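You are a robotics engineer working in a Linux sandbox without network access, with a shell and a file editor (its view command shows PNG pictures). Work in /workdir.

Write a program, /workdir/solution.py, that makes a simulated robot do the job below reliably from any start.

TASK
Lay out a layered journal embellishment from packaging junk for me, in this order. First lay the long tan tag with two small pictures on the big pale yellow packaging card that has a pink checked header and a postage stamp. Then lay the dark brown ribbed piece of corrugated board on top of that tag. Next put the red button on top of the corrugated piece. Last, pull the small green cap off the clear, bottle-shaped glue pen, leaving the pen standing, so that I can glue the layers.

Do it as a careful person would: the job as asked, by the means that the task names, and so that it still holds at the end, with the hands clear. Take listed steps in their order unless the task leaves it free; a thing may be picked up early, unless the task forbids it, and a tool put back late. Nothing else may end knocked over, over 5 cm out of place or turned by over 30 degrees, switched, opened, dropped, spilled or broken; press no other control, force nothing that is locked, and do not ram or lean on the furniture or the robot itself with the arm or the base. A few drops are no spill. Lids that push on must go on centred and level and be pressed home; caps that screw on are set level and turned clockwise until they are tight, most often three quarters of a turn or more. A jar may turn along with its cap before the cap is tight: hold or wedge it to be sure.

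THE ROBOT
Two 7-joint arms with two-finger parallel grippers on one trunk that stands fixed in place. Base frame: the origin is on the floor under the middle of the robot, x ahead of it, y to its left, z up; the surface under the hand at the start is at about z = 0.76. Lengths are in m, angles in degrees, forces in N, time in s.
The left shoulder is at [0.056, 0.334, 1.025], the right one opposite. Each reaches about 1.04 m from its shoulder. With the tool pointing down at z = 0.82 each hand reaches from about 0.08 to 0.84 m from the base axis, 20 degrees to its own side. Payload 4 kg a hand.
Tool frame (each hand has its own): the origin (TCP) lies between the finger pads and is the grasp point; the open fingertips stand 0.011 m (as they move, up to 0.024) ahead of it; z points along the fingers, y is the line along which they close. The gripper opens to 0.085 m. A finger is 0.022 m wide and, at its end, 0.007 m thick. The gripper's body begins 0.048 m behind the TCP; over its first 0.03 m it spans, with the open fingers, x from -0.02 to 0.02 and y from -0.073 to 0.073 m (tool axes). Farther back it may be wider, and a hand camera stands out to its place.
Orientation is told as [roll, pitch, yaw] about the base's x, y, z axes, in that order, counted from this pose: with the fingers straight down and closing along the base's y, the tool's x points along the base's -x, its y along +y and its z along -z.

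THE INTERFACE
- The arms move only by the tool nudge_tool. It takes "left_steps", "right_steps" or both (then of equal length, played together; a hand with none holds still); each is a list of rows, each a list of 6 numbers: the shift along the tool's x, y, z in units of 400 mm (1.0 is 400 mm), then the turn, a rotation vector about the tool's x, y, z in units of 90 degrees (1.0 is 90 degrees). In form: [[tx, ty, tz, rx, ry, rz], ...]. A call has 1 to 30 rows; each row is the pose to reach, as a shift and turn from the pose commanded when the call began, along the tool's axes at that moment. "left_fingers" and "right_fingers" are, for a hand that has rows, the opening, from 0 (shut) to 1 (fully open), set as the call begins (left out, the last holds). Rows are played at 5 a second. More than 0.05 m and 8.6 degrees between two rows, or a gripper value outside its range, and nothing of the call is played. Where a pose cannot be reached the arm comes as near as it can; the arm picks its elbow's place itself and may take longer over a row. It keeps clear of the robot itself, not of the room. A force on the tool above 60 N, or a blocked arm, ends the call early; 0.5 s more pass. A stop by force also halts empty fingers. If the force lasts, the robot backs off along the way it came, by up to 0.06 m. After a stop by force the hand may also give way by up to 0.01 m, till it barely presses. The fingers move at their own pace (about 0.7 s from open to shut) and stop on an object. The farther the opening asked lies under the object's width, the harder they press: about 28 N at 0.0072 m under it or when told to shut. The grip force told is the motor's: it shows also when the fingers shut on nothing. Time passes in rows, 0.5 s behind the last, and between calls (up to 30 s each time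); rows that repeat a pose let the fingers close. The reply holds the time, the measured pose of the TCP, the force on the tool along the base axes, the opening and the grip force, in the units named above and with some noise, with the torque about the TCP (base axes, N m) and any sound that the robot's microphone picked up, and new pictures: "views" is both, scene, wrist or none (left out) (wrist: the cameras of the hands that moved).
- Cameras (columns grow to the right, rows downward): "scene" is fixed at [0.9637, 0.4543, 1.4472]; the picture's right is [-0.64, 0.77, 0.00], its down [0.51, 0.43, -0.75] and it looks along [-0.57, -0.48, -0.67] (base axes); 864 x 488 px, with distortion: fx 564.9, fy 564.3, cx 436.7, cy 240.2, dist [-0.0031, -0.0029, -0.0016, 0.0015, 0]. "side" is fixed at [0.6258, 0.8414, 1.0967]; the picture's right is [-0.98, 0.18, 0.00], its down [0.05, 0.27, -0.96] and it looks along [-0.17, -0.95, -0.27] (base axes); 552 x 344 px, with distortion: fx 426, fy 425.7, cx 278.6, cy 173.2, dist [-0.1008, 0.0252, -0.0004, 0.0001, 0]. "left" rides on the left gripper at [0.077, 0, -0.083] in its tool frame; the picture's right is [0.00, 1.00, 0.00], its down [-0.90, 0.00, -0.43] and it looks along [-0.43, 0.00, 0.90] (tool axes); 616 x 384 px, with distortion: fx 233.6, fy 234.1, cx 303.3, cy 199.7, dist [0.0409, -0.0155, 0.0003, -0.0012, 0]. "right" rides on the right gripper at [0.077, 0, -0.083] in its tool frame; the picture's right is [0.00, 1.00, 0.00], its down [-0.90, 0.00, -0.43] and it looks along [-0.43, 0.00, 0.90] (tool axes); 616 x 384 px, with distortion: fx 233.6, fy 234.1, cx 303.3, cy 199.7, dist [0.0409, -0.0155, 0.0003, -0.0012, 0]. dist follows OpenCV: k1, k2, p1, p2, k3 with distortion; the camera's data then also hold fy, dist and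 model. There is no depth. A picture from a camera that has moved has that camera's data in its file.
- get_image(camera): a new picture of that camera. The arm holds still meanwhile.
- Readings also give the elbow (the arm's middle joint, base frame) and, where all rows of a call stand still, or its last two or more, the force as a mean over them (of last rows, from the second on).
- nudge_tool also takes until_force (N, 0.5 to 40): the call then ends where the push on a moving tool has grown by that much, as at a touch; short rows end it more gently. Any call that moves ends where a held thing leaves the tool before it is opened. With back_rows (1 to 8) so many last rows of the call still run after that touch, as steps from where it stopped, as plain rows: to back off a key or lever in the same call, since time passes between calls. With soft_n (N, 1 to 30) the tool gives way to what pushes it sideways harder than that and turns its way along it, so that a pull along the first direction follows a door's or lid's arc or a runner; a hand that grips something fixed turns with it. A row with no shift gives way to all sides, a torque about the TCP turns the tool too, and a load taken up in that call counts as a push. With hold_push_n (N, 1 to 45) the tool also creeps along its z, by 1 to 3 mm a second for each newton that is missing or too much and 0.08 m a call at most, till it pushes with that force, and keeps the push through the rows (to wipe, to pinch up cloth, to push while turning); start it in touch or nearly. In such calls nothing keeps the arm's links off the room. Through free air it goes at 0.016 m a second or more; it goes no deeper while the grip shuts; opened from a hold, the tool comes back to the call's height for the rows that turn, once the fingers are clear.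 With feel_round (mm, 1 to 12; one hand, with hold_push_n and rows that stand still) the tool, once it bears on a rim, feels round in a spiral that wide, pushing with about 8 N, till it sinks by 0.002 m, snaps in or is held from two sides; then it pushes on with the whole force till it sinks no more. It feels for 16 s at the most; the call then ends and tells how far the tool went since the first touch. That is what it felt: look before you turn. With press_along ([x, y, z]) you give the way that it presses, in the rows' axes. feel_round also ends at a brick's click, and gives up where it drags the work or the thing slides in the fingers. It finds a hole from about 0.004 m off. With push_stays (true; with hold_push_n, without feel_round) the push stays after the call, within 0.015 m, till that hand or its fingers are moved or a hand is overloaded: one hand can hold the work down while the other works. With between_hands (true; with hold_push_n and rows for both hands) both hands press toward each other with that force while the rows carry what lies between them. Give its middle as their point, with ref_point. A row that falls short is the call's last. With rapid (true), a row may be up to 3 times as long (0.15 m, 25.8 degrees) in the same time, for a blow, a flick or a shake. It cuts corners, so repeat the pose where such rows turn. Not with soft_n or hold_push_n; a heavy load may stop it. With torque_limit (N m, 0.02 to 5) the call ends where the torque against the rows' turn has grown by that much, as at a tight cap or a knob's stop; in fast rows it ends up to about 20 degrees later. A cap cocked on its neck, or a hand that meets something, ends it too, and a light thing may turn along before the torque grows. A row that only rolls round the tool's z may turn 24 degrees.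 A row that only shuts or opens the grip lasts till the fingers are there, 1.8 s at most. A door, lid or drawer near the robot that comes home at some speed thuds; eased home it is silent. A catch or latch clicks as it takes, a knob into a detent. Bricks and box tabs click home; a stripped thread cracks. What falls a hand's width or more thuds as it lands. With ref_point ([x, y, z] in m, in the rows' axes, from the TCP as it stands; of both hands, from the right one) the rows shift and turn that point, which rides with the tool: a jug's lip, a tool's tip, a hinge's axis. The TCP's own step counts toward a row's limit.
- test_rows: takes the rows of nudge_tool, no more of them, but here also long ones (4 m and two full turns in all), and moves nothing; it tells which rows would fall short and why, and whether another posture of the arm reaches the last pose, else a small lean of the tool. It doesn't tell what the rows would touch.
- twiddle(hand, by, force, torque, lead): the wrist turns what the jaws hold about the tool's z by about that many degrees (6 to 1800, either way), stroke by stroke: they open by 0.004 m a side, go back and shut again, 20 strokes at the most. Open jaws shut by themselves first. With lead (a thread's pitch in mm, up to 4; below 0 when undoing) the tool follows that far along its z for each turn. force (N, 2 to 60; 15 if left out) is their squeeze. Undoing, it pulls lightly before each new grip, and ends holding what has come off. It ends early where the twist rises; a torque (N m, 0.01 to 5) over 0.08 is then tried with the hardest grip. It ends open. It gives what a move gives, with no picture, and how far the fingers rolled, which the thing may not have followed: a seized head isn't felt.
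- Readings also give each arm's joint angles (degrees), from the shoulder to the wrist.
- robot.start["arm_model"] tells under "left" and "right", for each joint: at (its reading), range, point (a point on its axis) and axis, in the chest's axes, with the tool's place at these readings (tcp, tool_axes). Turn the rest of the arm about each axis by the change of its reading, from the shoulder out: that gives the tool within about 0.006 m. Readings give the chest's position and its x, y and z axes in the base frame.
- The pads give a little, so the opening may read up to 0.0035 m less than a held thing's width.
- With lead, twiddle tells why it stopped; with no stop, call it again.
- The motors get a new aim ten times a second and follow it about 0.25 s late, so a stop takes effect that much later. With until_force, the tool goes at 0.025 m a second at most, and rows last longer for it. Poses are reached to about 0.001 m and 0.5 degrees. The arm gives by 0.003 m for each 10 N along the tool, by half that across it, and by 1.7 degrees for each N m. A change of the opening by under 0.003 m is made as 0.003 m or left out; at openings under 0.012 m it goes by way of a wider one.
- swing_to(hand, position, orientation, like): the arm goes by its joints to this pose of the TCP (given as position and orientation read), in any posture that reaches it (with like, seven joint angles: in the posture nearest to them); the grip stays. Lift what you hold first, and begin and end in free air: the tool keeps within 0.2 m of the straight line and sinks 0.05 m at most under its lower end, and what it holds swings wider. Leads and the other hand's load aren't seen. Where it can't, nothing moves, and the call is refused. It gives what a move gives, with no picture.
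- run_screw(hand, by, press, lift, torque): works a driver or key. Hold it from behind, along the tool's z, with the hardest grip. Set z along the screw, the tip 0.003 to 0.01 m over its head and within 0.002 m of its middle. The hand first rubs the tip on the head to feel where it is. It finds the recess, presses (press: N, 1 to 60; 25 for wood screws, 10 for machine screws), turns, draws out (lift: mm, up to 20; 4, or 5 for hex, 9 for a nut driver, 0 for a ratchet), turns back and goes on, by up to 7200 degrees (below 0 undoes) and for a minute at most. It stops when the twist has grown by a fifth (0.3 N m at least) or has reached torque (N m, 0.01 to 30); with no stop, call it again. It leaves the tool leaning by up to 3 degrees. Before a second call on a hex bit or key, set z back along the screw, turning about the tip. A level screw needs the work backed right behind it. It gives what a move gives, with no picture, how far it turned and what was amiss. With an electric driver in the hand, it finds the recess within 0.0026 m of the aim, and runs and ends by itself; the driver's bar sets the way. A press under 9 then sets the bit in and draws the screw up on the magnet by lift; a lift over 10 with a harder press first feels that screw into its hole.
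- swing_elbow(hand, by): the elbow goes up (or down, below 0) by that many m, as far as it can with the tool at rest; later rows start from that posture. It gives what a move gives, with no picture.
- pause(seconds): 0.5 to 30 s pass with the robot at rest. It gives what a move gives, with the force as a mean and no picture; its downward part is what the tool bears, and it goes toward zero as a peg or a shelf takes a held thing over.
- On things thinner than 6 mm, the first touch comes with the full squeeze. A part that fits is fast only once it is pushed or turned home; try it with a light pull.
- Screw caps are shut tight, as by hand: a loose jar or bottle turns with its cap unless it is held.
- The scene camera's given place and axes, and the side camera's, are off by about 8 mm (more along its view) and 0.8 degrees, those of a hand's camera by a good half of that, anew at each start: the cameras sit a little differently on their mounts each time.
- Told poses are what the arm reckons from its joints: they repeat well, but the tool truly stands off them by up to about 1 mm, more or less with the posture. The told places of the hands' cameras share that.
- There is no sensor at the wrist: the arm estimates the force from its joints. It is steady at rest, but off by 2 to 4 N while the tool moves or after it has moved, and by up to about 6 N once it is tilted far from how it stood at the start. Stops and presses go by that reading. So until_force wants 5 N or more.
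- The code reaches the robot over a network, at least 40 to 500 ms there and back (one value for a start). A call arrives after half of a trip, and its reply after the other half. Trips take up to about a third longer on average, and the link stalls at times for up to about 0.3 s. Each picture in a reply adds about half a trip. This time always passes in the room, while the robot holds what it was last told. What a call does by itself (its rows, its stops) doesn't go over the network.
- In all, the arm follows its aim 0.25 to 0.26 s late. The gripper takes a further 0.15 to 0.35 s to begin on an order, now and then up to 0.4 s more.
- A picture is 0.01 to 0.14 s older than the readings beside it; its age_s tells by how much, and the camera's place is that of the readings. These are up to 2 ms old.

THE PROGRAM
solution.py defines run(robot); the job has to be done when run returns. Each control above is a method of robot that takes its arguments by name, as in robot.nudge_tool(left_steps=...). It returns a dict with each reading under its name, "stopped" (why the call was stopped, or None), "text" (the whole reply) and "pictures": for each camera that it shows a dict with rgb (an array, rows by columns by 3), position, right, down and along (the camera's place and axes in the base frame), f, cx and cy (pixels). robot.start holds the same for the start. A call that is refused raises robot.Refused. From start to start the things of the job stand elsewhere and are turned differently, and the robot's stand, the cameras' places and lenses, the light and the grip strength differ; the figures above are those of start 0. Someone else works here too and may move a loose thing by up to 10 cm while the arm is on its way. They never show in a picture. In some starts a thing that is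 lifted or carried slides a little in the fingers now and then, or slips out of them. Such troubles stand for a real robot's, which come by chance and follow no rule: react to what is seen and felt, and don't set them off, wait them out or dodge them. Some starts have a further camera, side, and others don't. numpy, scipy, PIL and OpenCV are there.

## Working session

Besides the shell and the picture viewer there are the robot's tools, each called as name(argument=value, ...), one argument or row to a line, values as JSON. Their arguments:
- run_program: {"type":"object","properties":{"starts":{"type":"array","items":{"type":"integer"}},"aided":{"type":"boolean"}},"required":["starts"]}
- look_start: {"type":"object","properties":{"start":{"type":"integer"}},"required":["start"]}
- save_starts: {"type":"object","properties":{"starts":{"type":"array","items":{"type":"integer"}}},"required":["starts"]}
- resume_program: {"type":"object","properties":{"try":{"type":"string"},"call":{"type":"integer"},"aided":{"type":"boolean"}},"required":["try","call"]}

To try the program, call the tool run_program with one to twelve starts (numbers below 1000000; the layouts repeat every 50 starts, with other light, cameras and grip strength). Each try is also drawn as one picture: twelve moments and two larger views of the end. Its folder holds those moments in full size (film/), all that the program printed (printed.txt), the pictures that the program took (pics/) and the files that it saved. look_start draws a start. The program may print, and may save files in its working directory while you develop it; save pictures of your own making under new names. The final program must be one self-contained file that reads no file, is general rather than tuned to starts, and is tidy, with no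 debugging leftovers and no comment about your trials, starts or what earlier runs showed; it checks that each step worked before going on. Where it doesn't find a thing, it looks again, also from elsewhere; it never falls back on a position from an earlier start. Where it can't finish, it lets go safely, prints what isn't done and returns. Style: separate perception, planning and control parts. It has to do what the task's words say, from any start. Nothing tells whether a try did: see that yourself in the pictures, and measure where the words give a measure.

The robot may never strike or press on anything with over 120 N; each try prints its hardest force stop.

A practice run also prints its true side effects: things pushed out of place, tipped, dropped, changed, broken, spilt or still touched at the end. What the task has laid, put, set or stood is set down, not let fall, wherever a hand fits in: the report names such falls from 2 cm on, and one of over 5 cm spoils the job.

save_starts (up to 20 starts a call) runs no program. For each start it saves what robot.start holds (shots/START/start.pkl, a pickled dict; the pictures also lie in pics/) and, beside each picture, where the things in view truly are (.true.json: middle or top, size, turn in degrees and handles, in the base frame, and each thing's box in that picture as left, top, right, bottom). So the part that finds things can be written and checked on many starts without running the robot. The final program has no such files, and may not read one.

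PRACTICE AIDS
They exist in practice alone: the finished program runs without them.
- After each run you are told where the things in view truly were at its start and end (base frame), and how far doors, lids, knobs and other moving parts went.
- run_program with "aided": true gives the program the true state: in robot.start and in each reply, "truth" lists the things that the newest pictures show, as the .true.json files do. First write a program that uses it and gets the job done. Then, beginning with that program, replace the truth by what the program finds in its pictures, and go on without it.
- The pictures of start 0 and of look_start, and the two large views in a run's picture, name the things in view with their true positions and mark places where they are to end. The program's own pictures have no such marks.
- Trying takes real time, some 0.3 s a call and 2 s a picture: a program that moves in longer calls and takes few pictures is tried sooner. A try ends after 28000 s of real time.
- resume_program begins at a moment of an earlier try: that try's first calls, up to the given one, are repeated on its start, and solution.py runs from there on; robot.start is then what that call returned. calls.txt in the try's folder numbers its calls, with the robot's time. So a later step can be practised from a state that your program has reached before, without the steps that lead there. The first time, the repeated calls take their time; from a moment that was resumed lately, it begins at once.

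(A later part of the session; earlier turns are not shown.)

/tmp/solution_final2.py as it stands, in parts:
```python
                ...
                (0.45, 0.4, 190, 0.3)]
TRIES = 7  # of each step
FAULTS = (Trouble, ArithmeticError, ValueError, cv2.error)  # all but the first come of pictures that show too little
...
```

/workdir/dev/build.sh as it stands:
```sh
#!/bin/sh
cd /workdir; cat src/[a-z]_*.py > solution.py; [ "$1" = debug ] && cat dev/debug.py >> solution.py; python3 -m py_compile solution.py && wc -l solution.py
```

resume_program(
  try="060_start246",
  call=184,
  aided=true,
)

```text
start 246: the program ran to its end; ended at 436 s after 9 calls; force stops 0; side effects: kraft tag is still touched; picture: runs/061_start246/film.png
truly, at the start (base frame, m): finished kraft tag middle [0.572, 0.072, 0.761], turned 100.0 degrees; cream hang card with a checked header middle [0.777, 0.145, 0.762], turned -85.0 degrees; piece of inked corrugated board middle [0.487, 0.051, 0.761], turned 4.0 degrees; red button middle [0.572, -0.206, 0.761], turned -169.0 degrees; glue pen middle [0.836, 0.032, 0.818], turned -116.0 degrees; blue button middle [0.565, 0.27, 0.761], turned -90.0 degrees; strip of white gauze middle [0.695, -0.28, 0.761], its own corners [[0.673, -0.21, 0.761], [0.681, -0.355, 0.76], [0.717, -0.353, 0.76], [0.707, -0.207, 0.762]], 96% lying open; rose-gold stapler middle [0.779, -0.061, 0.774], turned 13.0 degrees; staple magazine middle [0.777, -0.05, 0.774], turned to -0.0 degrees (shut 0.0, open 4.0); stapler arm middle [0.78, -0.028, 0.774], turned to -0.0 degrees (shut 0.0, open 7.0); cap of the glue pen middle [0.835, 0.031, 0.871], turned -116.0 degrees; strip of peeled liner middle [0.8, -0.18, 0.76], turned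 -90.0 degrees; blue side tab of the game carton middle [0.767, 0.269, 0.772], turned to -0.0 degrees (shut -5.0, open 150.0); barcode flap of the game carton middle [0.739, 0.352, 0.772], turned to -0.0 degrees (shut -5.0, open 150.0); brown kraft card middle [0.81, -0.039, 0.76], turned -56.0 degrees; plain white card middle [0.803, 0.157, 0.76], turned -97.0 degrees
truly, at the end (base frame, m): finished kraft tag middle [0.762, 0.144, 0.762], turned 175.0 degrees; cream hang card with a checked header middle [0.779, 0.146, 0.762], turned -85.0 degrees; piece of inked corrugated board middle [0.763, 0.144, 0.763], turned 99.0 degrees; red button middle [0.676, 0.152, 0.762], turned 166.0 degrees; glue pen middle [0.837, 0.031, 0.818], turned -117.0 degrees; plain white card middle [0.803, 0.157, 0.76], turned -97.0 degrees; blue side tab of the game carton middle [0.767, 0.269, 0.771], turned to -0.2 degrees (shut -5.0, open 150.0); blue button middle [0.565, 0.27, 0.761], turned -90.0 degrees; windmill postage stamp middle [0.855, 0.177, 0.763], turned -86.0 degrees; plum-headed sticker card sealed in its sleeve middle [0.874, 0.177, 0.761], turned -132.0 degrees; aged tan card middle [0.839, 0.035, 0.762], turned -135.0 degrees; stapler arm middle [0.78, -0.028, 0.774], turned to -0.0 degrees (shut 0.0, open 7.0); barcode flap of the game carton middle [0.739, 0.352, 0.771], turned to -0.4 degrees (shut -5.0, open 150.0); cap of the glue pen middle [0.836, 0.03, 0.871], turned -117.0 degrees; staple magazine middle [0.777, -0.05, 0.774], turned to -0.0 degrees (shut 0.0, open 4.0); strip of tape backing middle [0.862, 0.023, 0.762], its own corners [[0.854, 0.034, 0.763], [0.863, 0.008, 0.762], [0.871, 0.009, 0.763], [0.86, 0.038, 0.763]], 100% lying open
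truly, parts that move: staple magazine turns from 0 (shut) to 4 (open) degrees: -0 at the start, -0 to -0 on the way, -0 at the end; stapler arm turns from 0 (shut) to 7 (open) degrees: -0 at the start, -0 to -0 on the way, -0 at the end; blue side tab of the game carton turns from -5 (shut) to 150 (open) degrees: -0 at the start, -0.2 to -0 on the way, -0.2 at the end; barcode flap of the game carton turns from -5 (shut) to 150 (open) degrees: -0 at the start, -0.4 to -0 on the way, -0.4 at the end; punch lever turns from 0 (shut) to 22 (open) degrees: -0 at the start, -0 to -0 on the way, -0 at the end
touched tips 3.1 [[0.6771, 0.1514, 0.7863], [-0.2, 0.0, 83.7], 0.0349, 0.2, [0.5, -0.2, 0.3]] stopped in row 4 (left hand): the force on the too
    cream hang [0.778, 0.146, 0.762] 1 [0.76, 0.763]
    red button [0.676, 0.152, 0.762] 2 [0.76, 0.764]
moved tips 3.1 [[0.6771, 0.1515, 0.7863], [-0.1, 0.0, 83.7], 0.0349, 0.9, [0.8, 0.0, 0.4]] 
shut tips 2.9 [[0.6773, 0.1513, 0.7873], [-0.2, -0.1, 83.2], 0.0097, 0.6, [-0.1, -0.5, 3.1]] 
    cream hang [0.778, 0.146, 0.762] 1 [0.76, 0.763]
    red button [0.676, 0.152, 0.762] 1 [0.76, 0.764]
felt tips 3.0 [[0.6774, 0.1514, 0.7863], [-0.2, -0.1, 83.2], 0.0336, 0.2, [-0.6, 0.7, 0.1]] stopped in row 7 (left hand): the force on the too
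felt tips 2.9 [[0.6769, 0.1517, 0.7862], [-0.5, 0.0, 83.2], 0.0336, 0.0, [-1.1, 0.3, -0.8]] stopped in row 4 (left hand): the force on the too
felt tips 2.9 [[0.6769, 0.1517, 0.7862], [-0.5, 0.0, 83.2], 0.0336, 0.0, [-1.1, 0.3, -0.8]] stopped in row 4 (left hand): the force on the too
    cream hang [0.779, 0.146, 0.762] 1 [0.76, 0.763]
    red button [0.676, 0.152, 0.762] 2 [0.76, 0.764]
```

```bash
cd /workdir; sed -i 's/^TRIES = 7  # of each step/TRIES = 10  # of each step/' src/f_job.py; sh dev/build.sh; md5sum solution.py; cp solution.py /tmp/solution_final3.py; diff /tmp/solution_final2.py solution.py
```

```text
1563 solution.py
5ae7e85a15b34625fb49a5217d14bcdd  solution.py
1088c1088
< TRIES = 7  # of each step
---
> TRIES = 10  # of each step
```

run_program(
  starts=[400,403,408,414,419,422,426,430,435,440,444,447],
  aided=false,
)

```text
start 400: the program ran to its end; ended at 416 s after 207 calls; force stops 0; side effects: none; picture: runs/062_start400/film.png
truly, at the start (base frame, m): finished kraft tag middle [0.383, -0.174, 0.761], turned -24.0 degrees; cream hang card with a checked header middle [0.677, 0.145, 0.762], turned -85.0 degrees; piece of inked corrugated board middle [0.406, 0.082, 0.761], turned -157.0 degrees; red button middle [0.518, 0.261, 0.761], turned 160.0 degrees; glue pen middle [0.736, 0.032, 0.818], turned -116.0 degrees; rose-gold stapler middle [0.679, -0.061, 0.774], turned 13.0 degrees; strip of white gauze middle [0.595, -0.28, 0.761], its own corners [[0.573, -0.21, 0.761], [0.581, -0.355, 0.76], [0.617, -0.353, 0.76], [0.607, -0.206, 0.762]], 96% lying open; staple magazine middle [0.677, -0.05, 0.774], turned to -0.0 degrees (shut 0.0, open 4.0); cap of the glue pen middle [0.735, 0.031, 0.871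], turned -116.0 degrees; stapler arm middle [0.68, -0.028, 0.774], turned to -0.0 degrees (shut 0.0, open 7.0); strip of peeled liner middle [0.7, -0.18, 0.76], turned -90.0 degrees; blue button middle [0.465, 0.27, 0.761], turned -90.0 degrees; brown kraft card middle [0.71, -0.039, 0.76], turned -56.0 degrees; pale yellow card middle [0.772, -0.128, 0.76], turned -96.0 degrees; aged tan card middle [0.739, 0.035, 0.761], turned -135.0 degrees; punch lever middle [0.755, -0.37, 0.81], turned to -0.0 degrees (shut 0.0, open 22.0)
truly, at the end (base frame, m): finished kraft tag middle [0.666, 0.148, 0.763], turned 7.0 degrees; cream hang card with a checked header middle [0.678, 0.145, 0.762], turned -85.0 degrees; piece of inked corrugated board middle [0.661, 0.155, 0.764], turned -71.0 degrees; red button middle [0.658, 0.147, 0.767], turned 174.0 degrees; glue pen middle [0.736, 0.032, 0.818], turned -116.0 degrees; short white slip of paper middle [0.55, -0.45, 0.76], its own corners [[0.541, -0.439, 0.76], [0.557, -0.461, 0.76], [0.562, -0.458, 0.76], [0.562, -0.458, 0.76]], 100% lying open; blue button middle [0.465, 0.27, 0.761], turned -90.0 degrees; barcode flap of the game carton middle [0.639, 0.352, 0.771], turned to -0.6 degrees (shut -5.0, open 150.0); strip of white gauze middle [0.595, -0.28, 0.761], its own corners [[0.573, -0.21, 0.761], [0.581, -0.355, 0.76], [0.617, -0.353, 0.76], [0.607, -0.206, 0.762]], 96% lying open; long white offcut middle [0.674, 0.436, 0.76], turned -89.0 degrees; blank manila tag middle [0.66, 0.55, 0.76], turned -84.0 degrees; blue side tab of the game carton middle [0.667, 0.269, 0.771], turned to -0.3 degrees (shut -5.0, open 150.0); punch lever middle [0.755, -0.37, 0.81], turned to -0.0 degrees (shut 0.0, open 22.0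); one-hole punch middle [0.74, -0.37, 0.78], turned -90.0 degrees
truly, parts that move: staple magazine turns from 0 (shut) to 4 (open) degrees: -0 at the start, -0 to -0 on the way, -0 at the end; stapler arm turns from 0 (shut) to 7 (open) degrees: -0 at the start, -0 to -0 on the way, -0 at the end; punch lever turns from 0 (shut) to 22 (open) degrees: -0 at the start, -0 to -0 on the way, -0 at the end; blue side tab of the game carton turns from -5 (shut) to 150 (open) degrees: -0 at the start, -0.3 to -0 on the way, -0.3 at the end; barcode flap of the game carton turns from -5 (shut) to 150 (open) degrees: -0 at the start, -0.6 to -0 on the way, -0.6 at the end; narrow dust flap of the white box turns from 155 (shut) to 0 (open) degrees: -0 at the start, -0 to -0 on the way, -0 at the end
Done: looking over the table.
Done: laying the tag on the card.
Trouble: the left hand fell short: stopped in row 11 (left hand): the held thing left the tool; the commanded pose is now the measured one.
Trouble: the fingers did not get hold of the corrugated piece.
Done: laying the corrugated piece on the tag.
Done: putting the red button on the piece.
Done: pulling the cap off the glue pen.
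Done: setting the cap down.
Done: checking the layers and clearing the hands.

start 403: the program ran to its end; ended at 431 s after 211 calls; force stops 0; side effects: none; picture: runs/062_start403/film.png
truly, at the start (base frame, m): finished kraft tag middle [0.513, -0.299, 0.761], turned -117.0 degrees; cream hang card with a checked header middle [0.727, 0.145, 0.762], turned -85.0 degrees; piece of inked corrugated board middle [0.58, 0.306, 0.761], turned -89.0 degrees; red button middle [0.595, 0.051, 0.761], turned -5.0 degrees; glue pen middle [0.786, 0.032, 0.818], turned -116.0 degrees; blue button middle [0.515, 0.27, 0.761], turned -90.0 degrees; strip of white gauze middle [0.645, -0.28, 0.761], its own corners [[0.623, -0.21, 0.761], [0.631, -0.355, 0.76], [0.667, -0.353, 0.76], [0.657, -0.206, 0.762]], 96% lying open; blue side tab of the game carton middle [0.717, 0.269, 0.772], turned to -0.0 degrees (shut -5.0, open 150.0); barcode flap of the game carton middle [0.689, 0.352, 0.772], turned to -0.0 degrees (shut -5.0, open 150.0); strip of peeled liner middle [0.75, -0.18, 0.76], turned -90.0 degrees; rose-gold stapler middle [0.729, -0.061, 0.774], turned 13.0 degrees; short white slip of paper middle [0.6, -0.45, 0.76], its own corners [[0.591, -0.439, 0.76], [0.607, -0.461, 0.76], [0.612, -0.458, 0.76], [0.612, -0.458, 0.76]], 100% lying open; staple magazine middle [0.727, -0.05, 0.774], turned to -0.0 degrees (shut 0.0, open 4.0); plain white card middle [0.753, 0.157, 0.76], turned -97.0 degrees; stapler arm middle [0.73, -0.028, 0.774], turned to -0.0 degrees (shut 0.0, open 7.0); cap of the glue pen middle [0.785, 0.031, 0.871], turned -116.0 degrees
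truly, at the end (base frame, m): finished kraft tag middle [0.717, 0.143, 0.763], turned 7.0 degrees; cream hang card with a checked header middle [0.727, 0.145, 0.762], turned -85.0 degrees; piece of inked corrugated board middle [0.714, 0.149, 0.764], turned -72.0 degrees; red button middle [0.712, 0.145, 0.767], turned 26.0 degrees; glue pen middle [0.783, 0.031, 0.818], turned -119.0 degrees; short white slip of paper middle [0.6, -0.45, 0.76], its own corners [[0.591, -0.439, 0.76], [0.607, -0.461, 0.76], [0.612, -0.458, 0.76], [0.612, -0.458, 0.76]], 100% lying open; blue button middle [0.515, 0.27, 0.761], turned -90.0 degrees; strip of white gauze middle [0.645, -0.28, 0.761], its own corners [[0.623, -0.21, 0.761], [0.631, -0.355, 0.76], [0.667, -0.353, 0.76], [0.657, -0.206, 0.762]], 96% lying open; barcode flap of the game carton middle [0.689, 0.352, 0.771], turned to -0.6 degrees (shut -5.0, open 150.0); long white offcut middle [0.724, 0.436, 0.76], turned -89.0 degrees; blank manila tag middle [0.71, 0.55, 0.76], turned -84.0 degrees; blue side tab of the game carton middle [0.717, 0.269, 0.771], turned to -0.3 degrees (shut -5.0, open 150.0)
truly, parts that move: blue side tab of the game carton turns from -5 (shut) to 150 (open) degrees: -0 at the start, -0.3 to -0 on the way, -0.3 at the end; barcode flap of the game carton turns from -5 (shut) to 150 (open) degrees: -0 at the start, -0.6 to -0 on the way, -0.6 at the end; staple magazine turns from 0 (shut) to 4 (open) degrees: -0 at the start, -0 to -0 on the way, -0 at the end; stapler arm turns from 0 (shut) to 7 (open) degrees: -0 at the start, -0 to -0 on the way, -0 at the end; punch lever turns from 0 (shut) to 22 (open) degrees: -0 at the start, -0 to -0 on the way, -0 at the end; narrow dust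 flap of the white box turns from 155 (shut) to 0 (open) degrees: -0 at the start, -0 to -0 on the way, -0 at the end
Done: looking over the table.
Done: laying the tag on the card.
Done: laying the corrugated piece on the tag.
Done: putting the red button on the piece.
Done: pulling the cap off the glue pen.
Done: setting the cap down.
Done: checking the layers and clearing the hands.

start 408: the program ran to its end; ended at 343 s after 177 calls; force stops 0; side effects: none; picture: runs/062_start408/film.png
truly, at the start (base frame, m): finished kraft tag middle [0.612, -0.168, 0.761], turned -106.0 degrees; cream hang card with a checked header middle [0.777, 0.145, 0.762], turned -85.0 degrees; piece of inked corrugated board middle [0.613, 0.061, 0.761], turned -79.0 degrees; red button middle [0.615, 0.253, 0.761], turned -139.0 degrees; glue pen middle [0.836, 0.032, 0.818], turned -116.0 degrees; blue button middle [0.565, 0.27, 0.761], turned -90.0 degrees; strip of white gauze middle [0.695, -0.28, 0.761], its own corners [[0.673, -0.21, 0.761], [0.681, -0.355, 0.76], [0.717, -0.353, 0.76], [0.707, -0.207, 0.762]], 96% lying open; blue side tab of the game carton middle [0.767, 0.269, 0.772], turned to -0.0 degrees (shut -5.0, open 150.0); barcode flap of the game carton middle [0.739, 0.352, 0.772], turned to -0.0 degrees (shut -5.0, open 150.0); plain white card middle [0.803, 0.157, 0.76], turned -97.0 degrees; cap of the glue pen middle [0.835, 0.031, 0.871], turned -116.0 degrees; short white slip of paper middle [0.65, -0.45, 0.76], its own corners [[0.641, -0.439, 0.76], [0.657, -0.461, 0.76], [0.662, -0.458, 0.76], [0.662, -0.458, 0.76]], 100% lying open; rose-gold stapler middle [0.779, -0.061, 0.774], turned 13.0 degrees; strip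 of peeled liner middle [0.8, -0.18, 0.76], turned -90.0 degrees; stapler arm middle [0.78, -0.028, 0.774], turned to -0.0 degrees (shut 0.0, open 7.0); windmill postage stamp middle [0.853, 0.177, 0.763], turned -86.0 degrees
truly, at the end (base frame, m): finished kraft tag middle [0.767, 0.142, 0.763], turned 7.0 degrees; cream hang card with a checked header middle [0.778, 0.146, 0.762], turned -85.0 degrees; piece of inked corrugated board middle [0.763, 0.151, 0.764], turned -70.0 degrees; red button middle [0.761, 0.146, 0.767], turned -125.0 degrees; glue pen middle [0.836, 0.032, 0.818], turned -116.0 degrees; blue button middle [0.565, 0.27, 0.761], turned -90.0 degrees; short white slip of paper middle [0.65, -0.45, 0.76], its own corners [[0.641, -0.439, 0.76], [0.657, -0.461, 0.76], [0.662, -0.458, 0.76], [0.662, -0.458, 0.76]], 100% lying open; strip of white gauze middle [0.695, -0.28, 0.761], its own corners [[0.673, -0.21, 0.761], [0.681, -0.355, 0.76], [0.717, -0.353, 0.76], [0.707, -0.207, 0.762]], 96% lying open; barcode flap of the game carton middle [0.739, 0.352, 0.771], turned to -0.6 degrees (shut -5.0, open 150.0); long white offcut middle [0.774, 0.436, 0.76], turned -89.0 degrees; blank manila tag middle [0.76, 0.55, 0.76], turned -84.0 degrees
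truly, parts that move: blue side tab of the game carton turns from -5 (shut) to 150 (open) degrees: -0 at the start, -0.3 to -0 on the way, -0.3 at the end; barcode flap of the game carton turns from -5 (shut) to 150 (open) degrees: -0 at the start, -0.6 to -0 on the way, -0.6 at the end; stapler arm turns from 0 (shut) to 7 (open) degrees: -0 at the start, -0 to -0 on the way, -0 at the end; staple magazine turns from 0 (shut) to 4 (open) degrees: -0 at the start, -0 to -0 on the way, -0 at the end; punch lever turns from 0 (shut) to 22 (open) degrees: -0 at the start, -0 to -0 on the way, -0 at the end; narrow dust flap of the white box turns from 155 (shut) to 0 (open) degrees: -0 at the start, -0 to -0 on the way, -0 at the end
Done: looking over the table.
Done: laying the tag on the card.
Done: laying the corrugated piece on the tag.
Done: putting the red button on the piece.
Done: pulling the cap off the glue pen.
Done: setting the cap down.
Done: checking the layers and clearing the hands.

start 414: the program ran to its end; ended at 368 s after 170 calls; force stops 0; side effects: none; picture: runs/062_start414/film.png
truly, at the start (base frame, m): finished kraft tag middle [0.499, -0.245, 0.761], turned -110.0 degrees; cream hang card with a checked header middle [0.727, 0.145, 0.762], turned -85.0 degrees; piece of inked corrugated board middle [0.551, 0.111, 0.761], turned -100.0 degrees; red button middle [0.375, 0.031, 0.761], turned -109.0 degrees; glue pen middle [0.786, 0.032, 0.818], turned -116.0 degrees; blue button middle [0.515, 0.27, 0.761], turned -90.0 degrees; strip of white gauze middle [0.645, -0.28, 0.761], its own corners [[0.623, -0.21, 0.761], [0.631, -0.355, 0.76], [0.667, -0.352, 0.76], [0.657, -0.206, 0.762]], 96% lying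 open
truly, at the end (base frame, m): finished kraft tag middle [0.731, 0.147, 0.764], turned 6.0 degrees; cream hang card with a checked header middle [0.727, 0.146, 0.762], turned -85.0 degrees; piece of inked corrugated board middle [0.726, 0.153, 0.764], turned -71.0 degrees; red button middle [0.724, 0.146, 0.767], turned -68.0 degrees; glue pen middle [0.786, 0.032, 0.818], turned -116.0 degrees; short white slip of paper middle [0.6, -0.45, 0.76], its own corners [[0.591, -0.439, 0.76], [0.608, -0.461, 0.76], [0.612, -0.458, 0.76], [0.612, -0.458, 0.76]], 100% lying open; blue button middle [0.515, 0.27, 0.761], turned -90.0 degrees; strip of white gauze middle [0.645, -0.28, 0.761], its own corners [[0.623, -0.21, 0.761], [0.631, -0.355, 0.76], [0.667, -0.352, 0.76], [0.657, -0.206, 0.762]], 96% lying open; barcode flap of the game carton middle [0.689, 0.352, 0.771], turned to -0.6 degrees (shut -5.0, open 150.0); long white offcut middle [0.724, 0.436, 0.76], turned -89.0 degrees; blank manila tag middle [0.71, 0.55, 0.76], turned -84.0 degrees; blue side tab of the game carton middle [0.716, 0.269, 0.771], turned to -0.3 degrees (shut -5.0, open 150.0)
truly, parts that move: barcode flap of the game carton turns from -5 (shut) to 150 (open) degrees: -0 at the start, -0.6 to -0 on the way, -0.6 at the end; blue side tab of the game carton turns from -5 (shut) to 150 (open) degrees: -0 at the start, -0.3 to -0 on the way, -0.3 at the end; punch lever turns from 0 (shut) to 22 (open) degrees: -0 at the start, -0 to -0 on the way, -0 at the end; staple magazine turns from 0 (shut) to 4 (open) degrees: -0 at the start, -0 to -0 on the way, -0 at the end; stapler arm turns from 0 (shut) to 7 (open) degrees: -0 at the start, -0 to -0 on the way, -0 at the end; narrow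 dust flap of the white box turns from 155 (shut) to 0 (open) degrees: -0 at the start, -0 to -0 on the way, -0 at the end
Done: looking over the table.
Done: laying the tag on the card.
Done: laying the corrugated piece on the tag.
Done: putting the red button on the piece.
Done: pulling the cap off the glue pen.
Done: setting the cap down.
Done: checking the layers and clearing the hands.

start 419: the program ran to its end; ended at 565 s after 253 calls; force stops 0; side effects: none; picture: runs/062_start419/film.png
truly, at the start (base frame, m): finished kraft tag middle [0.532, -0.283, 0.761], turned 75.0 degrees; cream hang card with a checked header middle [0.777, 0.145, 0.762], turned -85.0 degrees; piece of inked corrugated board middle [0.433, 0.27, 0.761], turned 6.0 degrees; red button middle [0.442, 0.012, 0.761], turned -82.0 degrees; glue pen middle [0.836, 0.032, 0.818], turned -116.0 degrees; blue button middle [0.565, 0.27, 0.761], turned -90.0 degrees; blue side tab of the game carton middle [0.767, 0.269, 0.772], turned to -0.0 degrees (shut -5.0, open 150.0); barcode flap of the game carton middle [0.739, 0.352, 0.772], turned to -0.0 degrees (shut -5.0, open 150.0); plain white card middle [0.803, 0.157, 0.76], turned -97.0 degrees; cap of the glue pen middle [0.835, 0.031, 0.871], turned -116.0 degrees; strip of white gauze middle [0.695, -0.28, 0.761], its own corners [[0.673, -0.21, 0.761], [0.681, -0.355, 0.76], [0.717, -0.353, 0.76], [0.707, -0.207, 0.762]], 96% lying open; long white offcut middle [0.774, 0.436, 0.76], turned -89.0 degrees
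truly, at the end (base frame, m): finished kraft tag middle [0.759, 0.146, 0.762], turned -174.0 degrees; cream hang card with a checked header middle [0.777, 0.145, 0.762], turned -85.0 degrees; piece of inked corrugated board middle [0.766, 0.14, 0.764], turned 110.0 degrees; red button middle [0.767, 0.147, 0.767], turned 67.0 degrees; glue pen middle [0.836, 0.032, 0.818], turned -116.0 degrees; blue button middle [0.565, 0.27, 0.761], turned -90.0 degrees; short white slip of paper middle [0.65, -0.45, 0.76], its own corners [[0.641, -0.439, 0.76], [0.657, -0.461, 0.76], [0.662, -0.458, 0.76], [0.662, -0.458, 0.76]], 100% lying open; strip of white gauze middle [0.695, -0.28, 0.761], its own corners [[0.673, -0.21, 0.761], [0.681, -0.355, 0.76], [0.717, -0.353, 0.76], [0.707, -0.207, 0.762]], 96% lying open; barcode flap of the game carton middle [0.739, 0.352, 0.771], turned to -0.7 degrees (shut -5.0, open 150.0); long white offcut middle [0.774, 0.436, 0.76], turned -89.0 degrees; blank manila tag middle [0.76, 0.55, 0.76], turned -84.0 degrees
truly, parts that move: blue side tab of the game carton turns from -5 (shut) to 150 (open) degrees: -0 at the start, -0.3 to -0 on the way, -0.3 at the end; barcode flap of the game carton turns from -5 (shut) to 150 (open) degrees: -0 at the start, -0.7 to -0 on the way, -0.7 at the end; punch lever turns from 0 (shut) to 22 (open) degrees: -0 at the start, -0 to -0 on the way, -0 at the end; staple magazine turns from 0 (shut) to 4 (open) degrees: -0 at the start, -0 to -0 on the way, -0 at the end; stapler arm turns from 0 (shut) to 7 (open) degrees: -0 at the start, -0 to -0 on the way, -0 at the end; narrow dust flap of the white box turns from 155 (shut) to 0 (open) degrees: -0 at the start, -0 to -0 on the way, -0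 at the end
Done: looking over the table.
Trouble: the right hand fell short: stopped in row 18 (right hand): the held thing left the tool; the commanded pose is now the measured one.
Done: laying the tag on the card.
Trouble: the corrugated piece is no longer where it was.
Done: laying the corrugated piece on the tag.
Trouble: the left hand fell short: stopped in row 7 (left hand): the held thing left the tool; the commanded pose is now the measured one.
Trouble: the fingers did not get hold of the red button.
Done: putting the red button on the piece.
Done: pulling the cap off the glue pen.
Trouble: the left hand fell short: stopped in row 12 (left hand): the held thing left the tool; the commanded pose is now the measured one.
Done: setting the cap down.
Done: checking the layers and clearing the hands.

start 422: the program ran to its end; ended at 367 s after 182 calls; force stops 0; side effects: none; picture: runs/062_start422/film.png
truly, at the start (base frame, m): finished kraft tag middle [0.508, -0.226, 0.761], turned 180.0 degrees; cream hang card with a checked header middle [0.777, 0.145, 0.762], turned -85.0 degrees; piece of inked corrugated board middle [0.52, 0.032, 0.761], turned 142.0 degrees; red button middle [0.581, 0.126, 0.761], turned 23.0 degrees; glue pen middle [0.836, 0.032, 0.818], turned -116.0 degrees; blue button middle [0.565, 0.27, 0.761], turned -90.0 degrees; strip of white gauze middle [0.695, -0.28, 0.761], its own corners [[0.673, -0.21, 0.761], [0.681, -0.355, 0.76], [0.717, -0.353, 0.76], [0.707, -0.207, 0.762]], 96% lying open; rose-gold stapler middle [0.779, -0.061, 0.774], turned 13.0 degrees; staple magazine middle [0.777, -0.05, 0.774], turned to -0.0 degrees (shut 0.0, open 4.0); strip of peeled liner middle [0.8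, -0.18, 0.76], turned -90.0 degrees; stapler arm middle [0.78, -0.028, 0.774], turned to -0.0 degrees (shut 0.0, open 7.0); short white slip of paper middle [0.65, -0.45, 0.76], its own corners [[0.641, -0.439, 0.76], [0.657, -0.461, 0.76], [0.662, -0.458, 0.76], [0.662, -0.458, 0.76]], 100% lying open; barcode flap of the game carton middle [0.739, 0.352, 0.772], turned to -0.0 degrees (shut -5.0, open 150.0); cap of the glue pen middle [0.835, 0.031, 0.871], turned -116.0 degrees; blue side tab of the game carton middle [0.767, 0.269, 0.772], turned to -0.0 degrees (shut -5.0, open 150.0); brown kraft card middle [0.81, -0.039, 0.76], turned -56.0 degrees
truly, at the end (base frame, m): finished kraft tag middle [0.76, 0.145, 0.762], turned -174.0 degrees; cream hang card with a checked header middle [0.777, 0.145, 0.762], turned -85.0 degrees; piece of inked corrugated board middle [0.762, 0.139, 0.764], turned 109.0 degrees; red button middle [0.764, 0.146, 0.767], turned 52.0 degrees; glue pen middle [0.836, 0.031, 0.818], turned -116.0 degrees; blue button middle [0.565, 0.27, 0.761], turned -90.0 degrees; short white slip of paper middle [0.65, -0.45, 0.76], its own corners [[0.641, -0.439, 0.76], [0.657, -0.461, 0.76], [0.662, -0.458, 0.76], [0.662, -0.458, 0.76]], 100% lying open; strip of white gauze middle [0.695, -0.28, 0.761], its own corners [[0.673, -0.21, 0.761], [0.681, -0.355, 0.76], [0.717, -0.353, 0.76], [0.707, -0.207, 0.762]], 96% lying open; barcode flap of the game carton middle [0.739, 0.352, 0.771], turned to -0.5 degrees (shut -5.0, open 150.0); long white offcut middle [0.774, 0.436, 0.76], turned -89.0 degrees; blank manila tag middle [0.76, 0.55, 0.76], turned -84.0 degrees
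truly, parts that move: staple magazine turns from 0 (shut) to 4 (open) degrees: -0 at the start, -0 to -0 on the way, -0 at the end; stapler arm turns from 0 (shut) to 7 (open) degrees: -0 at the start, -0 to -0 on the way, -0 at the end; barcode flap of the game carton turns from -5 (shut) to 150 (open) degrees: -0 at the start, -0.5 to -0 on the way, -0.5 at the end; blue side tab of the game carton turns from -5 (shut) to 150 (open) degrees: -0 at the start, -0.2 to -0 on the way, -0.2 at the end; punch lever turns from 0 (shut) to 22 (open) degrees: -0 at the start, -0 to -0 on the way, -0 at the end; narrow dust flap of the white box turns from 155 (shut) to 0 (open) degrees: -0 at the start, -0 to -0 on the way, -0 at the end
Done: looking over the table.
Done: laying the tag on the card.
Trouble: the corrugated piece is no longer where it was.
Done: laying the corrugated piece on the tag.
Done: putting the red button on the piece.
Done: pulling the cap off the glue pen.
Done: setting the cap down.
Done: checking the layers and clearing the hands.

start 426: the program ran to its end; ended at 363 s after 171 calls; force stops 0; side effects: none; picture: runs/062_start426/film.png
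truly, at the start (base frame, m): finished kraft tag middle [0.464, -0.256, 0.761], turned -46.0 degrees; cream hang card with a checked header middle [0.777, 0.145, 0.762], turned -85.0 degrees; piece of inked corrugated board middle [0.451, 0.237, 0.761], turned 52.0 degrees; red button middle [0.464, 0.134, 0.761], turned 74.0 degrees; glue pen middle [0.836, 0.032, 0.818], turned -116.0 degrees; strip of white gauze middle [0.695, -0.28, 0.761], its own corners [[0.673, -0.21, 0.761], [0.681, -0.355, 0.76], [0.717, -0.353, 0.76], [0.707, -0.207, 0.762]], 96% lying open; blue button middle [0.565, 0.27, 0.761], turned -90.0 degrees; rose-gold stapler middle [0.779, -0.061, 0.774], turned 13.0 degrees; staple magazine middle [0.777, -0.05, 0.774], turned to -0.0 degrees (shut 0.0, open 4.0); strip of peeled liner middle [0.8, -0.18, 0.76], turned -90.0 degrees; short white slip of paper middle [0.65, -0.45, 0.76], its own corners [[0.641, -0.439, 0.76], [0.657, -0.461, 0.76], [0.662, -0.458, 0.76], [0.662, -0.458, 0.76]], 100% lying open; stapler arm middle [0.78, -0.028, 0.774], turned to -0.0 degrees (shut 0.0, open 7.0); cap of the glue pen middle [0.835, 0.031, 0.871], turned -116.0 degrees; brown kraft card middle [0.81, -0.039, 0.76], turned -56.0 degrees; punch lever middle [0.855, -0.37, 0.81], turned to -0.0 degrees (shut 0.0, open 22.0)
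truly, at the end (base frame, m): finished kraft tag middle [0.766, 0.144, 0.763], turned 7.0 degrees; cream hang card with a checked header middle [0.778, 0.146, 0.762], turned -85.0 degrees; piece of inked corrugated board middle [0.76, 0.139, 0.764], turned 110.0 degrees; red button middle [0.761, 0.144, 0.767], turned 109.0 degrees; glue pen middle [0.836, 0.031, 0.818], turned -116.0 degrees; blue button middle [0.565, 0.27, 0.761], turned -90.0 degrees; short white slip of paper middle [0.65, -0.45, 0.76], its own corners [[0.641, -0.439, 0.76], [0.657, -0.461, 0.76], [0.662, -0.458, 0.76], [0.662, -0.458, 0.76]], 100% lying open; barcode flap of the game carton middle [0.739, 0.352, 0.771], turned to -0.6 degrees (shut -5.0, open 150.0); long white offcut middle [0.774, 0.436, 0.76], turned -89.0 degrees; blank manila tag middle [0.76, 0.55, 0.76], turned -84.0 degrees
truly, parts that move: staple magazine turns from 0 (shut) to 4 (open) degrees: -0 at the start, -0 to -0 on the way, -0 at the end; stapler arm turns from 0 (shut) to 7 (open) degrees: -0 at the start, -0 to -0 on the way, -0 at the end; punch lever turns from 0 (shut) to 22 (open) degrees: -0 at the start, -0 to -0 on the way, -0 at the end; barcode flap of the game carton turns from -5 (shut) to 150 (open) degrees: -0 at the start, -0.6 to -0 on the way, -0.6 at the end; blue side tab of the game carton turns from -5 (shut) to 150 (open) degrees: -0 at the start, -0.3 to -0 on the way, -0.3 at the end; narrow dust flap of the white box turns from 155 (shut) to 0 (open) degrees: -0 at the start, -0 to -0 on the way, -0 at the end
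Done: looking over the table.
Trouble: the tag is no longer where it was.
Done: laying the tag on the card.
Done: laying the corrugated piece on the tag.
Done: putting the red button on the piece.
Done: pulling the cap off the glue pen.
Done: setting the cap down.
Done: checking the layers and clearing the hands.

start 430: the program ran to its end; ended at 376 s after 174 calls; force stops 0; side effects: none; picture: runs/062_start430/film.png
truly, at the start (base frame, m): finished kraft tag middle [0.58, -0.153, 0.761], turned -93.0 degrees; cream hang card with a checked header middle [0.777, 0.095, 0.762], turned -85.0 degrees; piece of inked corrugated board middle [0.472, 0.042, 0.761], turned 143.0 degrees; red button middle [0.579, 0.03, 0.761], turned 16.0 degrees; glue pen middle [0.836, -0.018, 0.818], turned -116.0 degrees; blue button middle [0.565, 0.22, 0.761], turned -90.0 degrees
truly, at the end (base frame, m): finished kraft tag middle [0.781, 0.095, 0.764], turned 7.0 degrees; cream hang card with a checked header middle [0.777, 0.095, 0.762], turned -85.0 degrees; piece of inked corrugated board middle [0.772, 0.089, 0.764], turned 110.0 degrees; red button middle [0.773, 0.095, 0.767], turned 54.0 degrees; glue pen middle [0.835, -0.018, 0.818], turned -116.0 degrees; short white slip of paper middle [0.65, -0.5, 0.76], its own corners [[0.641, -0.489, 0.76], [0.658, -0.511, 0.76], [0.662, -0.508, 0.76], [0.662, -0.508, 0.76]], 100% lying open; blue button middle [0.565, 0.22, 0.761], turned -90.0 degrees; barcode flap of the game carton middle [0.739, 0.302, 0.771], turned to -0.6 degrees (shut -5.0, open 150.0); blank manila tag middle [0.76, 0.5, 0.76], turned -84.0 degrees; long white offcut middle [0.774, 0.386, 0.76], turned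 -89.0 degrees
truly, parts that move: barcode flap of the game carton turns from -5 (shut) to 150 (open) degrees: -0 at the start, -0.6 to -0 on the way, -0.6 at the end; staple magazine turns from 0 (shut) to 4 (open) degrees: -0 at the start, -0 to -0 on the way, -0 at the end; stapler arm turns from 0 (shut) to 7 (open) degrees: -0 at the start, -0 to -0 on the way, -0 at the end; punch lever turns from 0 (shut) to 22 (open) degrees: -0 at the start, -0 to -0 on the way, -0 at the end; blue side tab of the game carton turns from -5 (shut) to 150 (open) degrees: -0 at the start, -0.3 to -0 on the way, -0.3 at the end; narrow dust flap of the white box turns from 155 (shut) to 0 (open) degrees: -0 at the start, -0 to -0 on the way, -0 at the end
Done: looking over the table.
Done: laying the tag on the card.
Done: laying the corrugated piece on the tag.
Done: putting the red button on the piece.
Done: pulling the cap off the glue pen.
Done: setting the cap down.
Done: checking the layers and clearing the hands.

start 435: the program ran to its end; ended at 431 s after 193 calls; force stops 0; side effects: none; picture: runs/062_start435/film.png
truly, at the start (base frame, m): finished kraft tag middle [0.559, -0.061, 0.761], turned 100.0 degrees; cream hang card with a checked header middle [0.727, 0.095, 0.762], turned -85.0 degrees; piece of inked corrugated board middle [0.439, -0.045, 0.761], turned 12.0 degrees; red button middle [0.49, 0.031, 0.761], turned 2.0 degrees; glue pen middle [0.786, -0.018, 0.818], turned -116.0 degrees; blue button middle [0.515, 0.22, 0.761], turned -90.0 degrees; strip of white gauze middle [0.645, -0.33, 0.761], its own corners [[0.623, -0.26, 0.761], [0.631, -0.405, 0.76], [0.667, -0.403, 0.76], [0.657, -0.256, 0.762]],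 96% lying open; rose-gold stapler middle [0.729, -0.111, 0.774], turned 13.0 degrees; staple magazine middle [0.727, -0.1, 0.774], turned to -0.0 degrees (shut 0.0, open 4.0); stapler arm middle [0.73, -0.078, 0.774], turned to -0.0 degrees (shut 0.0, open 7.0); strip of peeled liner middle [0.75, -0.23, 0.76], turned -90.0 degrees; cap of the glue pen middle [0.785, -0.019, 0.871], turned -116.0 degrees; brown kraft card middle [0.76, -0.089, 0.76], turned -56.0 degrees; blue side tab of the game carton middle [0.717, 0.219, 0.772], turned to -0.0 degrees (shut -5.0, open 150.0); pale yellow card middle [0.822, -0.178, 0.76], turned -96.0 degrees; short white slip of paper middle [0.6, -0.5, 0.76], its own corners [[0.591, -0.489, 0.76], [0.607, -0.511, 0.76], [0.612, -0.508, 0.76], [0.612, -0.508, 0.76]], 100% lying open
truly, at the end (base frame, m): finished kraft tag middle [0.709, 0.098, 0.762], turned -173.0 degrees; cream hang card with a checked header middle [0.727, 0.095, 0.762], turned -85.0 degrees; piece of inked corrugated board middle [0.713, 0.092, 0.764], turned 110.0 degrees; red button middle [0.715, 0.099, 0.767], turned 45.0 degrees; glue pen middle [0.785, -0.019, 0.818], turned -116.0 degrees; short white slip of paper middle [0.6, -0.5, 0.76], its own corners [[0.591, -0.489, 0.76], [0.607, -0.511, 0.76], [0.612, -0.508, 0.76], [0.612, -0.508, 0.76]], 100% lying open; blue button middle [0.515, 0.22, 0.761], turned -90.0 degrees; barcode flap of the game carton middle [0.689, 0.302, 0.771], turned to -0.6 degrees (shut -5.0, open 150.0); blank manila tag middle [0.71, 0.5, 0.76], turned -84.0 degrees; long white offcut middle [0.724, 0.386, 0.76], turned -89.0 degrees; punch lever middle [0.805, -0.42, 0.81], turned to -0.0 degrees (shut 0.0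, open 22.0); blue side tab of the game carton middle [0.717, 0.219, 0.771], turned to -0.3 degrees (shut -5.0, open 150.0)
truly, parts that move: staple magazine turns from 0 (shut) to 4 (open) degrees: -0 at the start, -0 to -0 on the way, -0 at the end; stapler arm turns from 0 (shut) to 7 (open) degrees: -0 at the start, -0 to -0 on the way, -0 at the end; blue side tab of the game carton turns from -5 (shut) to 150 (open) degrees: -0 at the start, -0.3 to -0 on the way, -0.3 at the end; barcode flap of the game carton turns from -5 (shut) to 150 (open) degrees: -0 at the start, -0.6 to -0 on the way, -0.6 at the end; punch lever turns from 0 (shut) to 22 (open) degrees: -0 at the start, -0 to -0 on the way, -0 at the end; narrow dust flap of the white box turns from 155 (shut) to 0 (open) degrees: -0 at the start, -0 to -0 on the way, -0 at the end
Done: looking over the table.
Done: laying the tag on the card.
Done: laying the corrugated piece on the tag.
Done: putting the red button on the piece.
Done: pulling the cap off the glue pen.
Done: setting the cap down.
Done: checking the layers and clearing the hands.

start 440: the program ran to its end; ended at 517 s after 213 calls; force stops 0; side effects: none; picture: runs/062_start440/film.png
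truly, at the start (base frame, m): finished kraft tag middle [0.609, -0.303, 0.761], turned -103.0 degrees; cream hang card with a checked header middle [0.777, 0.145, 0.762], turned -85.0 degrees; piece of inked corrugated board middle [0.617, -0.058, 0.761], turned 87.0 degrees; red button middle [0.616, -0.106, 0.761], turned -82.0 degrees; glue pen middle [0.836, 0.032, 0.818], turned -116.0 degrees; blue button middle [0.565, 0.27, 0.761], turned -90.0 degrees; strip of white gauze middle [0.695, -0.28, 0.761], its own corners [[0.673, -0.21, 0.761], [0.681, -0.355, 0.76], [0.717, -0.353, 0.76], [0.707, -0.207, 0.762]], 96% lying open; short white slip of paper middle [0.65, -0.45, 0.76], its own corners [[0.641, -0.439, 0.76], [0.657, -0.461, 0.76], [0.662, -0.458, 0.76], [0.662, -0.458, 0.76]], 100% lying open
truly, at the end (base frame, m): finished kraft tag middle [0.781, 0.147, 0.764], turned 7.0 degrees; cream hang card with a checked header middle [0.777, 0.145, 0.762], turned -84.0 degrees; piece of inked corrugated board middle [0.773, 0.138, 0.764], turned 105.0 degrees; red button middle [0.775, 0.143, 0.767], turned -104.0 degrees; glue pen middle [0.836, 0.032, 0.818], turned -116.0 degrees; blue button middle [0.565, 0.27, 0.761], turned -90.0 degrees; short white slip of paper middle [0.65, -0.45, 0.76], its own corners [[0.641, -0.439, 0.76], [0.657, -0.461, 0.76], [0.662, -0.458, 0.76], [0.662, -0.458, 0.76]], 100% lying open; strip of white gauze middle [0.695, -0.28, 0.761], its own corners [[0.673, -0.21, 0.761], [0.681, -0.355, 0.76], [0.717, -0.353, 0.76], [0.707, -0.207, 0.762]], 96% lying open; barcode flap of the game carton middle [0.739, 0.352, 0.771], turned to -0.7 degrees (shut -5.0, open 150.0); long white offcut middle [0.774, 0.436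, 0.76], turned -89.0 degrees; blank manila tag middle [0.76, 0.55, 0.76], turned -84.0 degrees
truly, parts that move: barcode flap of the game carton turns from -5 (shut) to 150 (open) degrees: -0 at the start, -0.7 to -0 on the way, -0.7 at the end; punch lever turns from 0 (shut) to 22 (open) degrees: -0 at the start, -0 to -0 on the way, -0 at the end; staple magazine turns from 0 (shut) to 4 (open) degrees: -0 at the start, -0 to -0 on the way, -0 at the end; stapler arm turns from 0 (shut) to 7 (open) degrees: -0 at the start, -0 to -0 on the way, -0 at the end; blue side tab of the game carton turns from -5 (shut) to 150 (open) degrees: -0 at the start, -0.3 to -0 on the way, -0.3 at the end; narrow dust flap of the white box turns from 155 (shut) to 0 (open) degrees: -0 at the start, -0 to -0 on the way, -0 at the end
Done: looking over the table.
Done: laying the tag on the card.
Trouble: the corrugated piece is no longer where it was.
Trouble: the left hand was stopped: stopped in row 5 (left hand): the held thing left the tool; the commanded pose is now the measured one.
Done: laying the corrugated piece on the tag.
Done: putting the red button on the piece.
Done: pulling the cap off the glue pen.
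Done: setting the cap down.
Done: checking the layers and clearing the hands.

start 444: the program ran to its end; ended at 350 s after 165 calls; force stops 0; side effects: none; picture: runs/062_start444/film.png
truly, at the start (base frame, m): finished kraft tag middle [0.45, -0.271, 0.761], turned -58.0 degrees; cream hang card with a checked header middle [0.777, 0.095, 0.762], turned -85.0 degrees; piece of inked corrugated board middle [0.51, 0.029, 0.761], turned 94.0 degrees; red button middle [0.458, 0.109, 0.761], turned 86.0 degrees; glue pen middle [0.836, -0.018, 0.818], turned -116.0 degrees; blue button middle [0.565, 0.22, 0.761], turned -90.0 degrees; strip of white gauze middle [0.695, -0.33, 0.761], its own corners [[0.673, -0.26, 0.761], [0.681, -0.405, 0.76], [0.717, -0.402, 0.76], [0.707, -0.256, 0.762]], 96% lying open
truly, at the end (base frame, m): finished kraft tag middle [0.767, 0.095, 0.765], turned 6.0 degrees; cream hang card with a checked header middle [0.779, 0.095, 0.764], turned -86.0 degrees; piece of inked corrugated board middle [0.759, 0.089, 0.766], turned 108.0 degrees; red button middle [0.759, 0.095, 0.769], turned 119.0 degrees; glue pen middle [0.836, -0.02, 0.818], turned -116.0 degrees; short white slip of paper middle [0.65, -0.5, 0.76], its own corners [[0.641, -0.489, 0.76], [0.658, -0.511, 0.76], [0.662, -0.508, 0.76], [0.662, -0.508, 0.76]], 100% lying open; blue button middle [0.565, 0.22, 0.761], turned -90.0 degrees; strip of white gauze middle [0.695, -0.33, 0.761], its own corners [[0.673, -0.26, 0.761], [0.681, -0.405, 0.76], [0.717, -0.402, 0.76], [0.707, -0.256, 0.762]], 96% lying open; barcode flap of the game carton middle [0.739, 0.302, 0.771], turned to -0.6 degrees (shut -5.0, open 150.0); blank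 manila tag middle [0.76, 0.5, 0.76], turned -84.0 degrees; long white offcut middle [0.774, 0.386, 0.76], turned -89.0 degrees
truly, parts that move: barcode flap of the game carton turns from -5 (shut) to 150 (open) degrees: -0 at the start, -0.6 to -0 on the way, -0.6 at the end; staple magazine turns from 0 (shut) to 4 (open) degrees: -0 at the start, -0 to -0 on the way, -0 at the end; stapler arm turns from 0 (shut) to 7 (open) degrees: -0 at the start, -0 to -0 on the way, -0 at the end; punch lever turns from 0 (shut) to 22 (open) degrees: -0 at the start, -0 to -0 on the way, -0 at the end; blue side tab of the game carton turns from -5 (shut) to 150 (open) degrees: -0 at the start, -0.3 to -0 on the way, -0.3 at the end; narrow dust flap of the white box turns from 155 (shut) to 0 (open) degrees: -0 at the start, -0 to -0 on the way, -0 at the end
Done: looking over the table.
Done: laying the tag on the card.
Done: laying the corrugated piece on the tag.
Done: putting the red button on the piece.
Done: pulling the cap off the glue pen.
Done: setting the cap down.
Done: checking the layers and clearing the hands.

start 447: the program ran to its end; ended at 364 s after 189 calls; force stops 0; side effects: none; picture: runs/062_start447/film.png
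truly, at the start (base frame, m): finished kraft tag middle [0.437, -0.256, 0.761], turned 151.0 degrees; cream hang card with a checked header middle [0.727, 0.195, 0.762], turned -85.0 degrees; piece of inked corrugated board middle [0.4, 0.141, 0.761], turned -150.0 degrees; red button middle [0.54, -0.01, 0.761], turned 14.0 degrees; glue pen middle [0.786, 0.082, 0.818], turned -116.0 degrees; blue button middle [0.515, 0.32, 0.761], turned -90.0 degrees; strip of white gauze middle [0.645, -0.23, 0.761], its own corners [[0.623, -0.16, 0.761], [0.631, -0.305, 0.76], [0.667, -0.302, 0.76], [0.657, -0.156, 0.762]], 96% lying open; short white slip of paper middle [0.6, -0.4, 0.76], its own corners [[0.591, -0.389, 0.76], [0.608, -0.411, 0.76], [0.612, -0.408, 0.76], [0.612, -0.408, 0.76]], 100% lying open; cap of the glue pen middle [0.785, 0.081, 0.871], turned -116.0 degrees
truly, at the end (base frame, m): finished kraft tag middle [0.714, 0.196, 0.763], turned -173.0 degrees; cream hang card with a checked header middle [0.728, 0.196, 0.762], turned -85.0 degrees; piece of inked corrugated board middle [0.722, 0.202, 0.764], turned -70.0 degrees; red button middle [0.721, 0.198, 0.767], turned 57.0 degrees; glue pen middle [0.786, 0.081, 0.818], turned -116.0 degrees; blue button middle [0.515, 0.32, 0.761], turned -90.0 degrees; short white slip of paper middle [0.6, -0.4, 0.76], its own corners [[0.591, -0.389, 0.76], [0.608, -0.411, 0.76], [0.612, -0.408, 0.76], [0.612, -0.408, 0.76]], 100% lying open; barcode flap of the game carton middle [0.689, 0.402, 0.771], turned to -0.6 degrees (shut -5.0, open 150.0); strip of white gauze middle [0.645, -0.23, 0.761], its own corners [[0.623, -0.16, 0.761], [0.631, -0.305, 0.76], [0.667, -0.302, 0.76], [0.657, -0.156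, 0.762]], 96% lying open; long white offcut middle [0.724, 0.486, 0.76], turned -89.0 degrees; blue side tab of the game carton middle [0.716, 0.319, 0.771], turned to -0.2 degrees (shut -5.0, open 150.0); blank manila tag middle [0.71, 0.6, 0.76], turned -84.0 degrees
truly, parts that move: barcode flap of the game carton turns from -5 (shut) to 150 (open) degrees: -0 at the start, -0.6 to -0 on the way, -0.6 at the end; blue side tab of the game carton turns from -5 (shut) to 150 (open) degrees: -0 at the start, -0.2 to -0 on the way, -0.2 at the end; punch lever turns from 0 (shut) to 22 (open) degrees: -0 at the start, -0 to -0 on the way, -0 at the end; staple magazine turns from 0 (shut) to 4 (open) degrees: -0 at the start, -0 to -0 on the way, -0 at the end; stapler arm turns from 0 (shut) to 7 (open) degrees: -0 at the start, -0 to -0 on the way, -0 at the end; narrow dust flap of the white box turns from 155 (shut) to 0 (open) degrees: -0 at the start, -0 to -0 on the way, -0 at the end
Done: looking over the table.
Done: laying the tag on the card.
Done: laying the corrugated piece on the tag.
Done: putting the red button on the piece.
Done: pulling the cap off the glue pen.
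Done: setting the cap down.
Done: checking the layers and clearing the hands.
```

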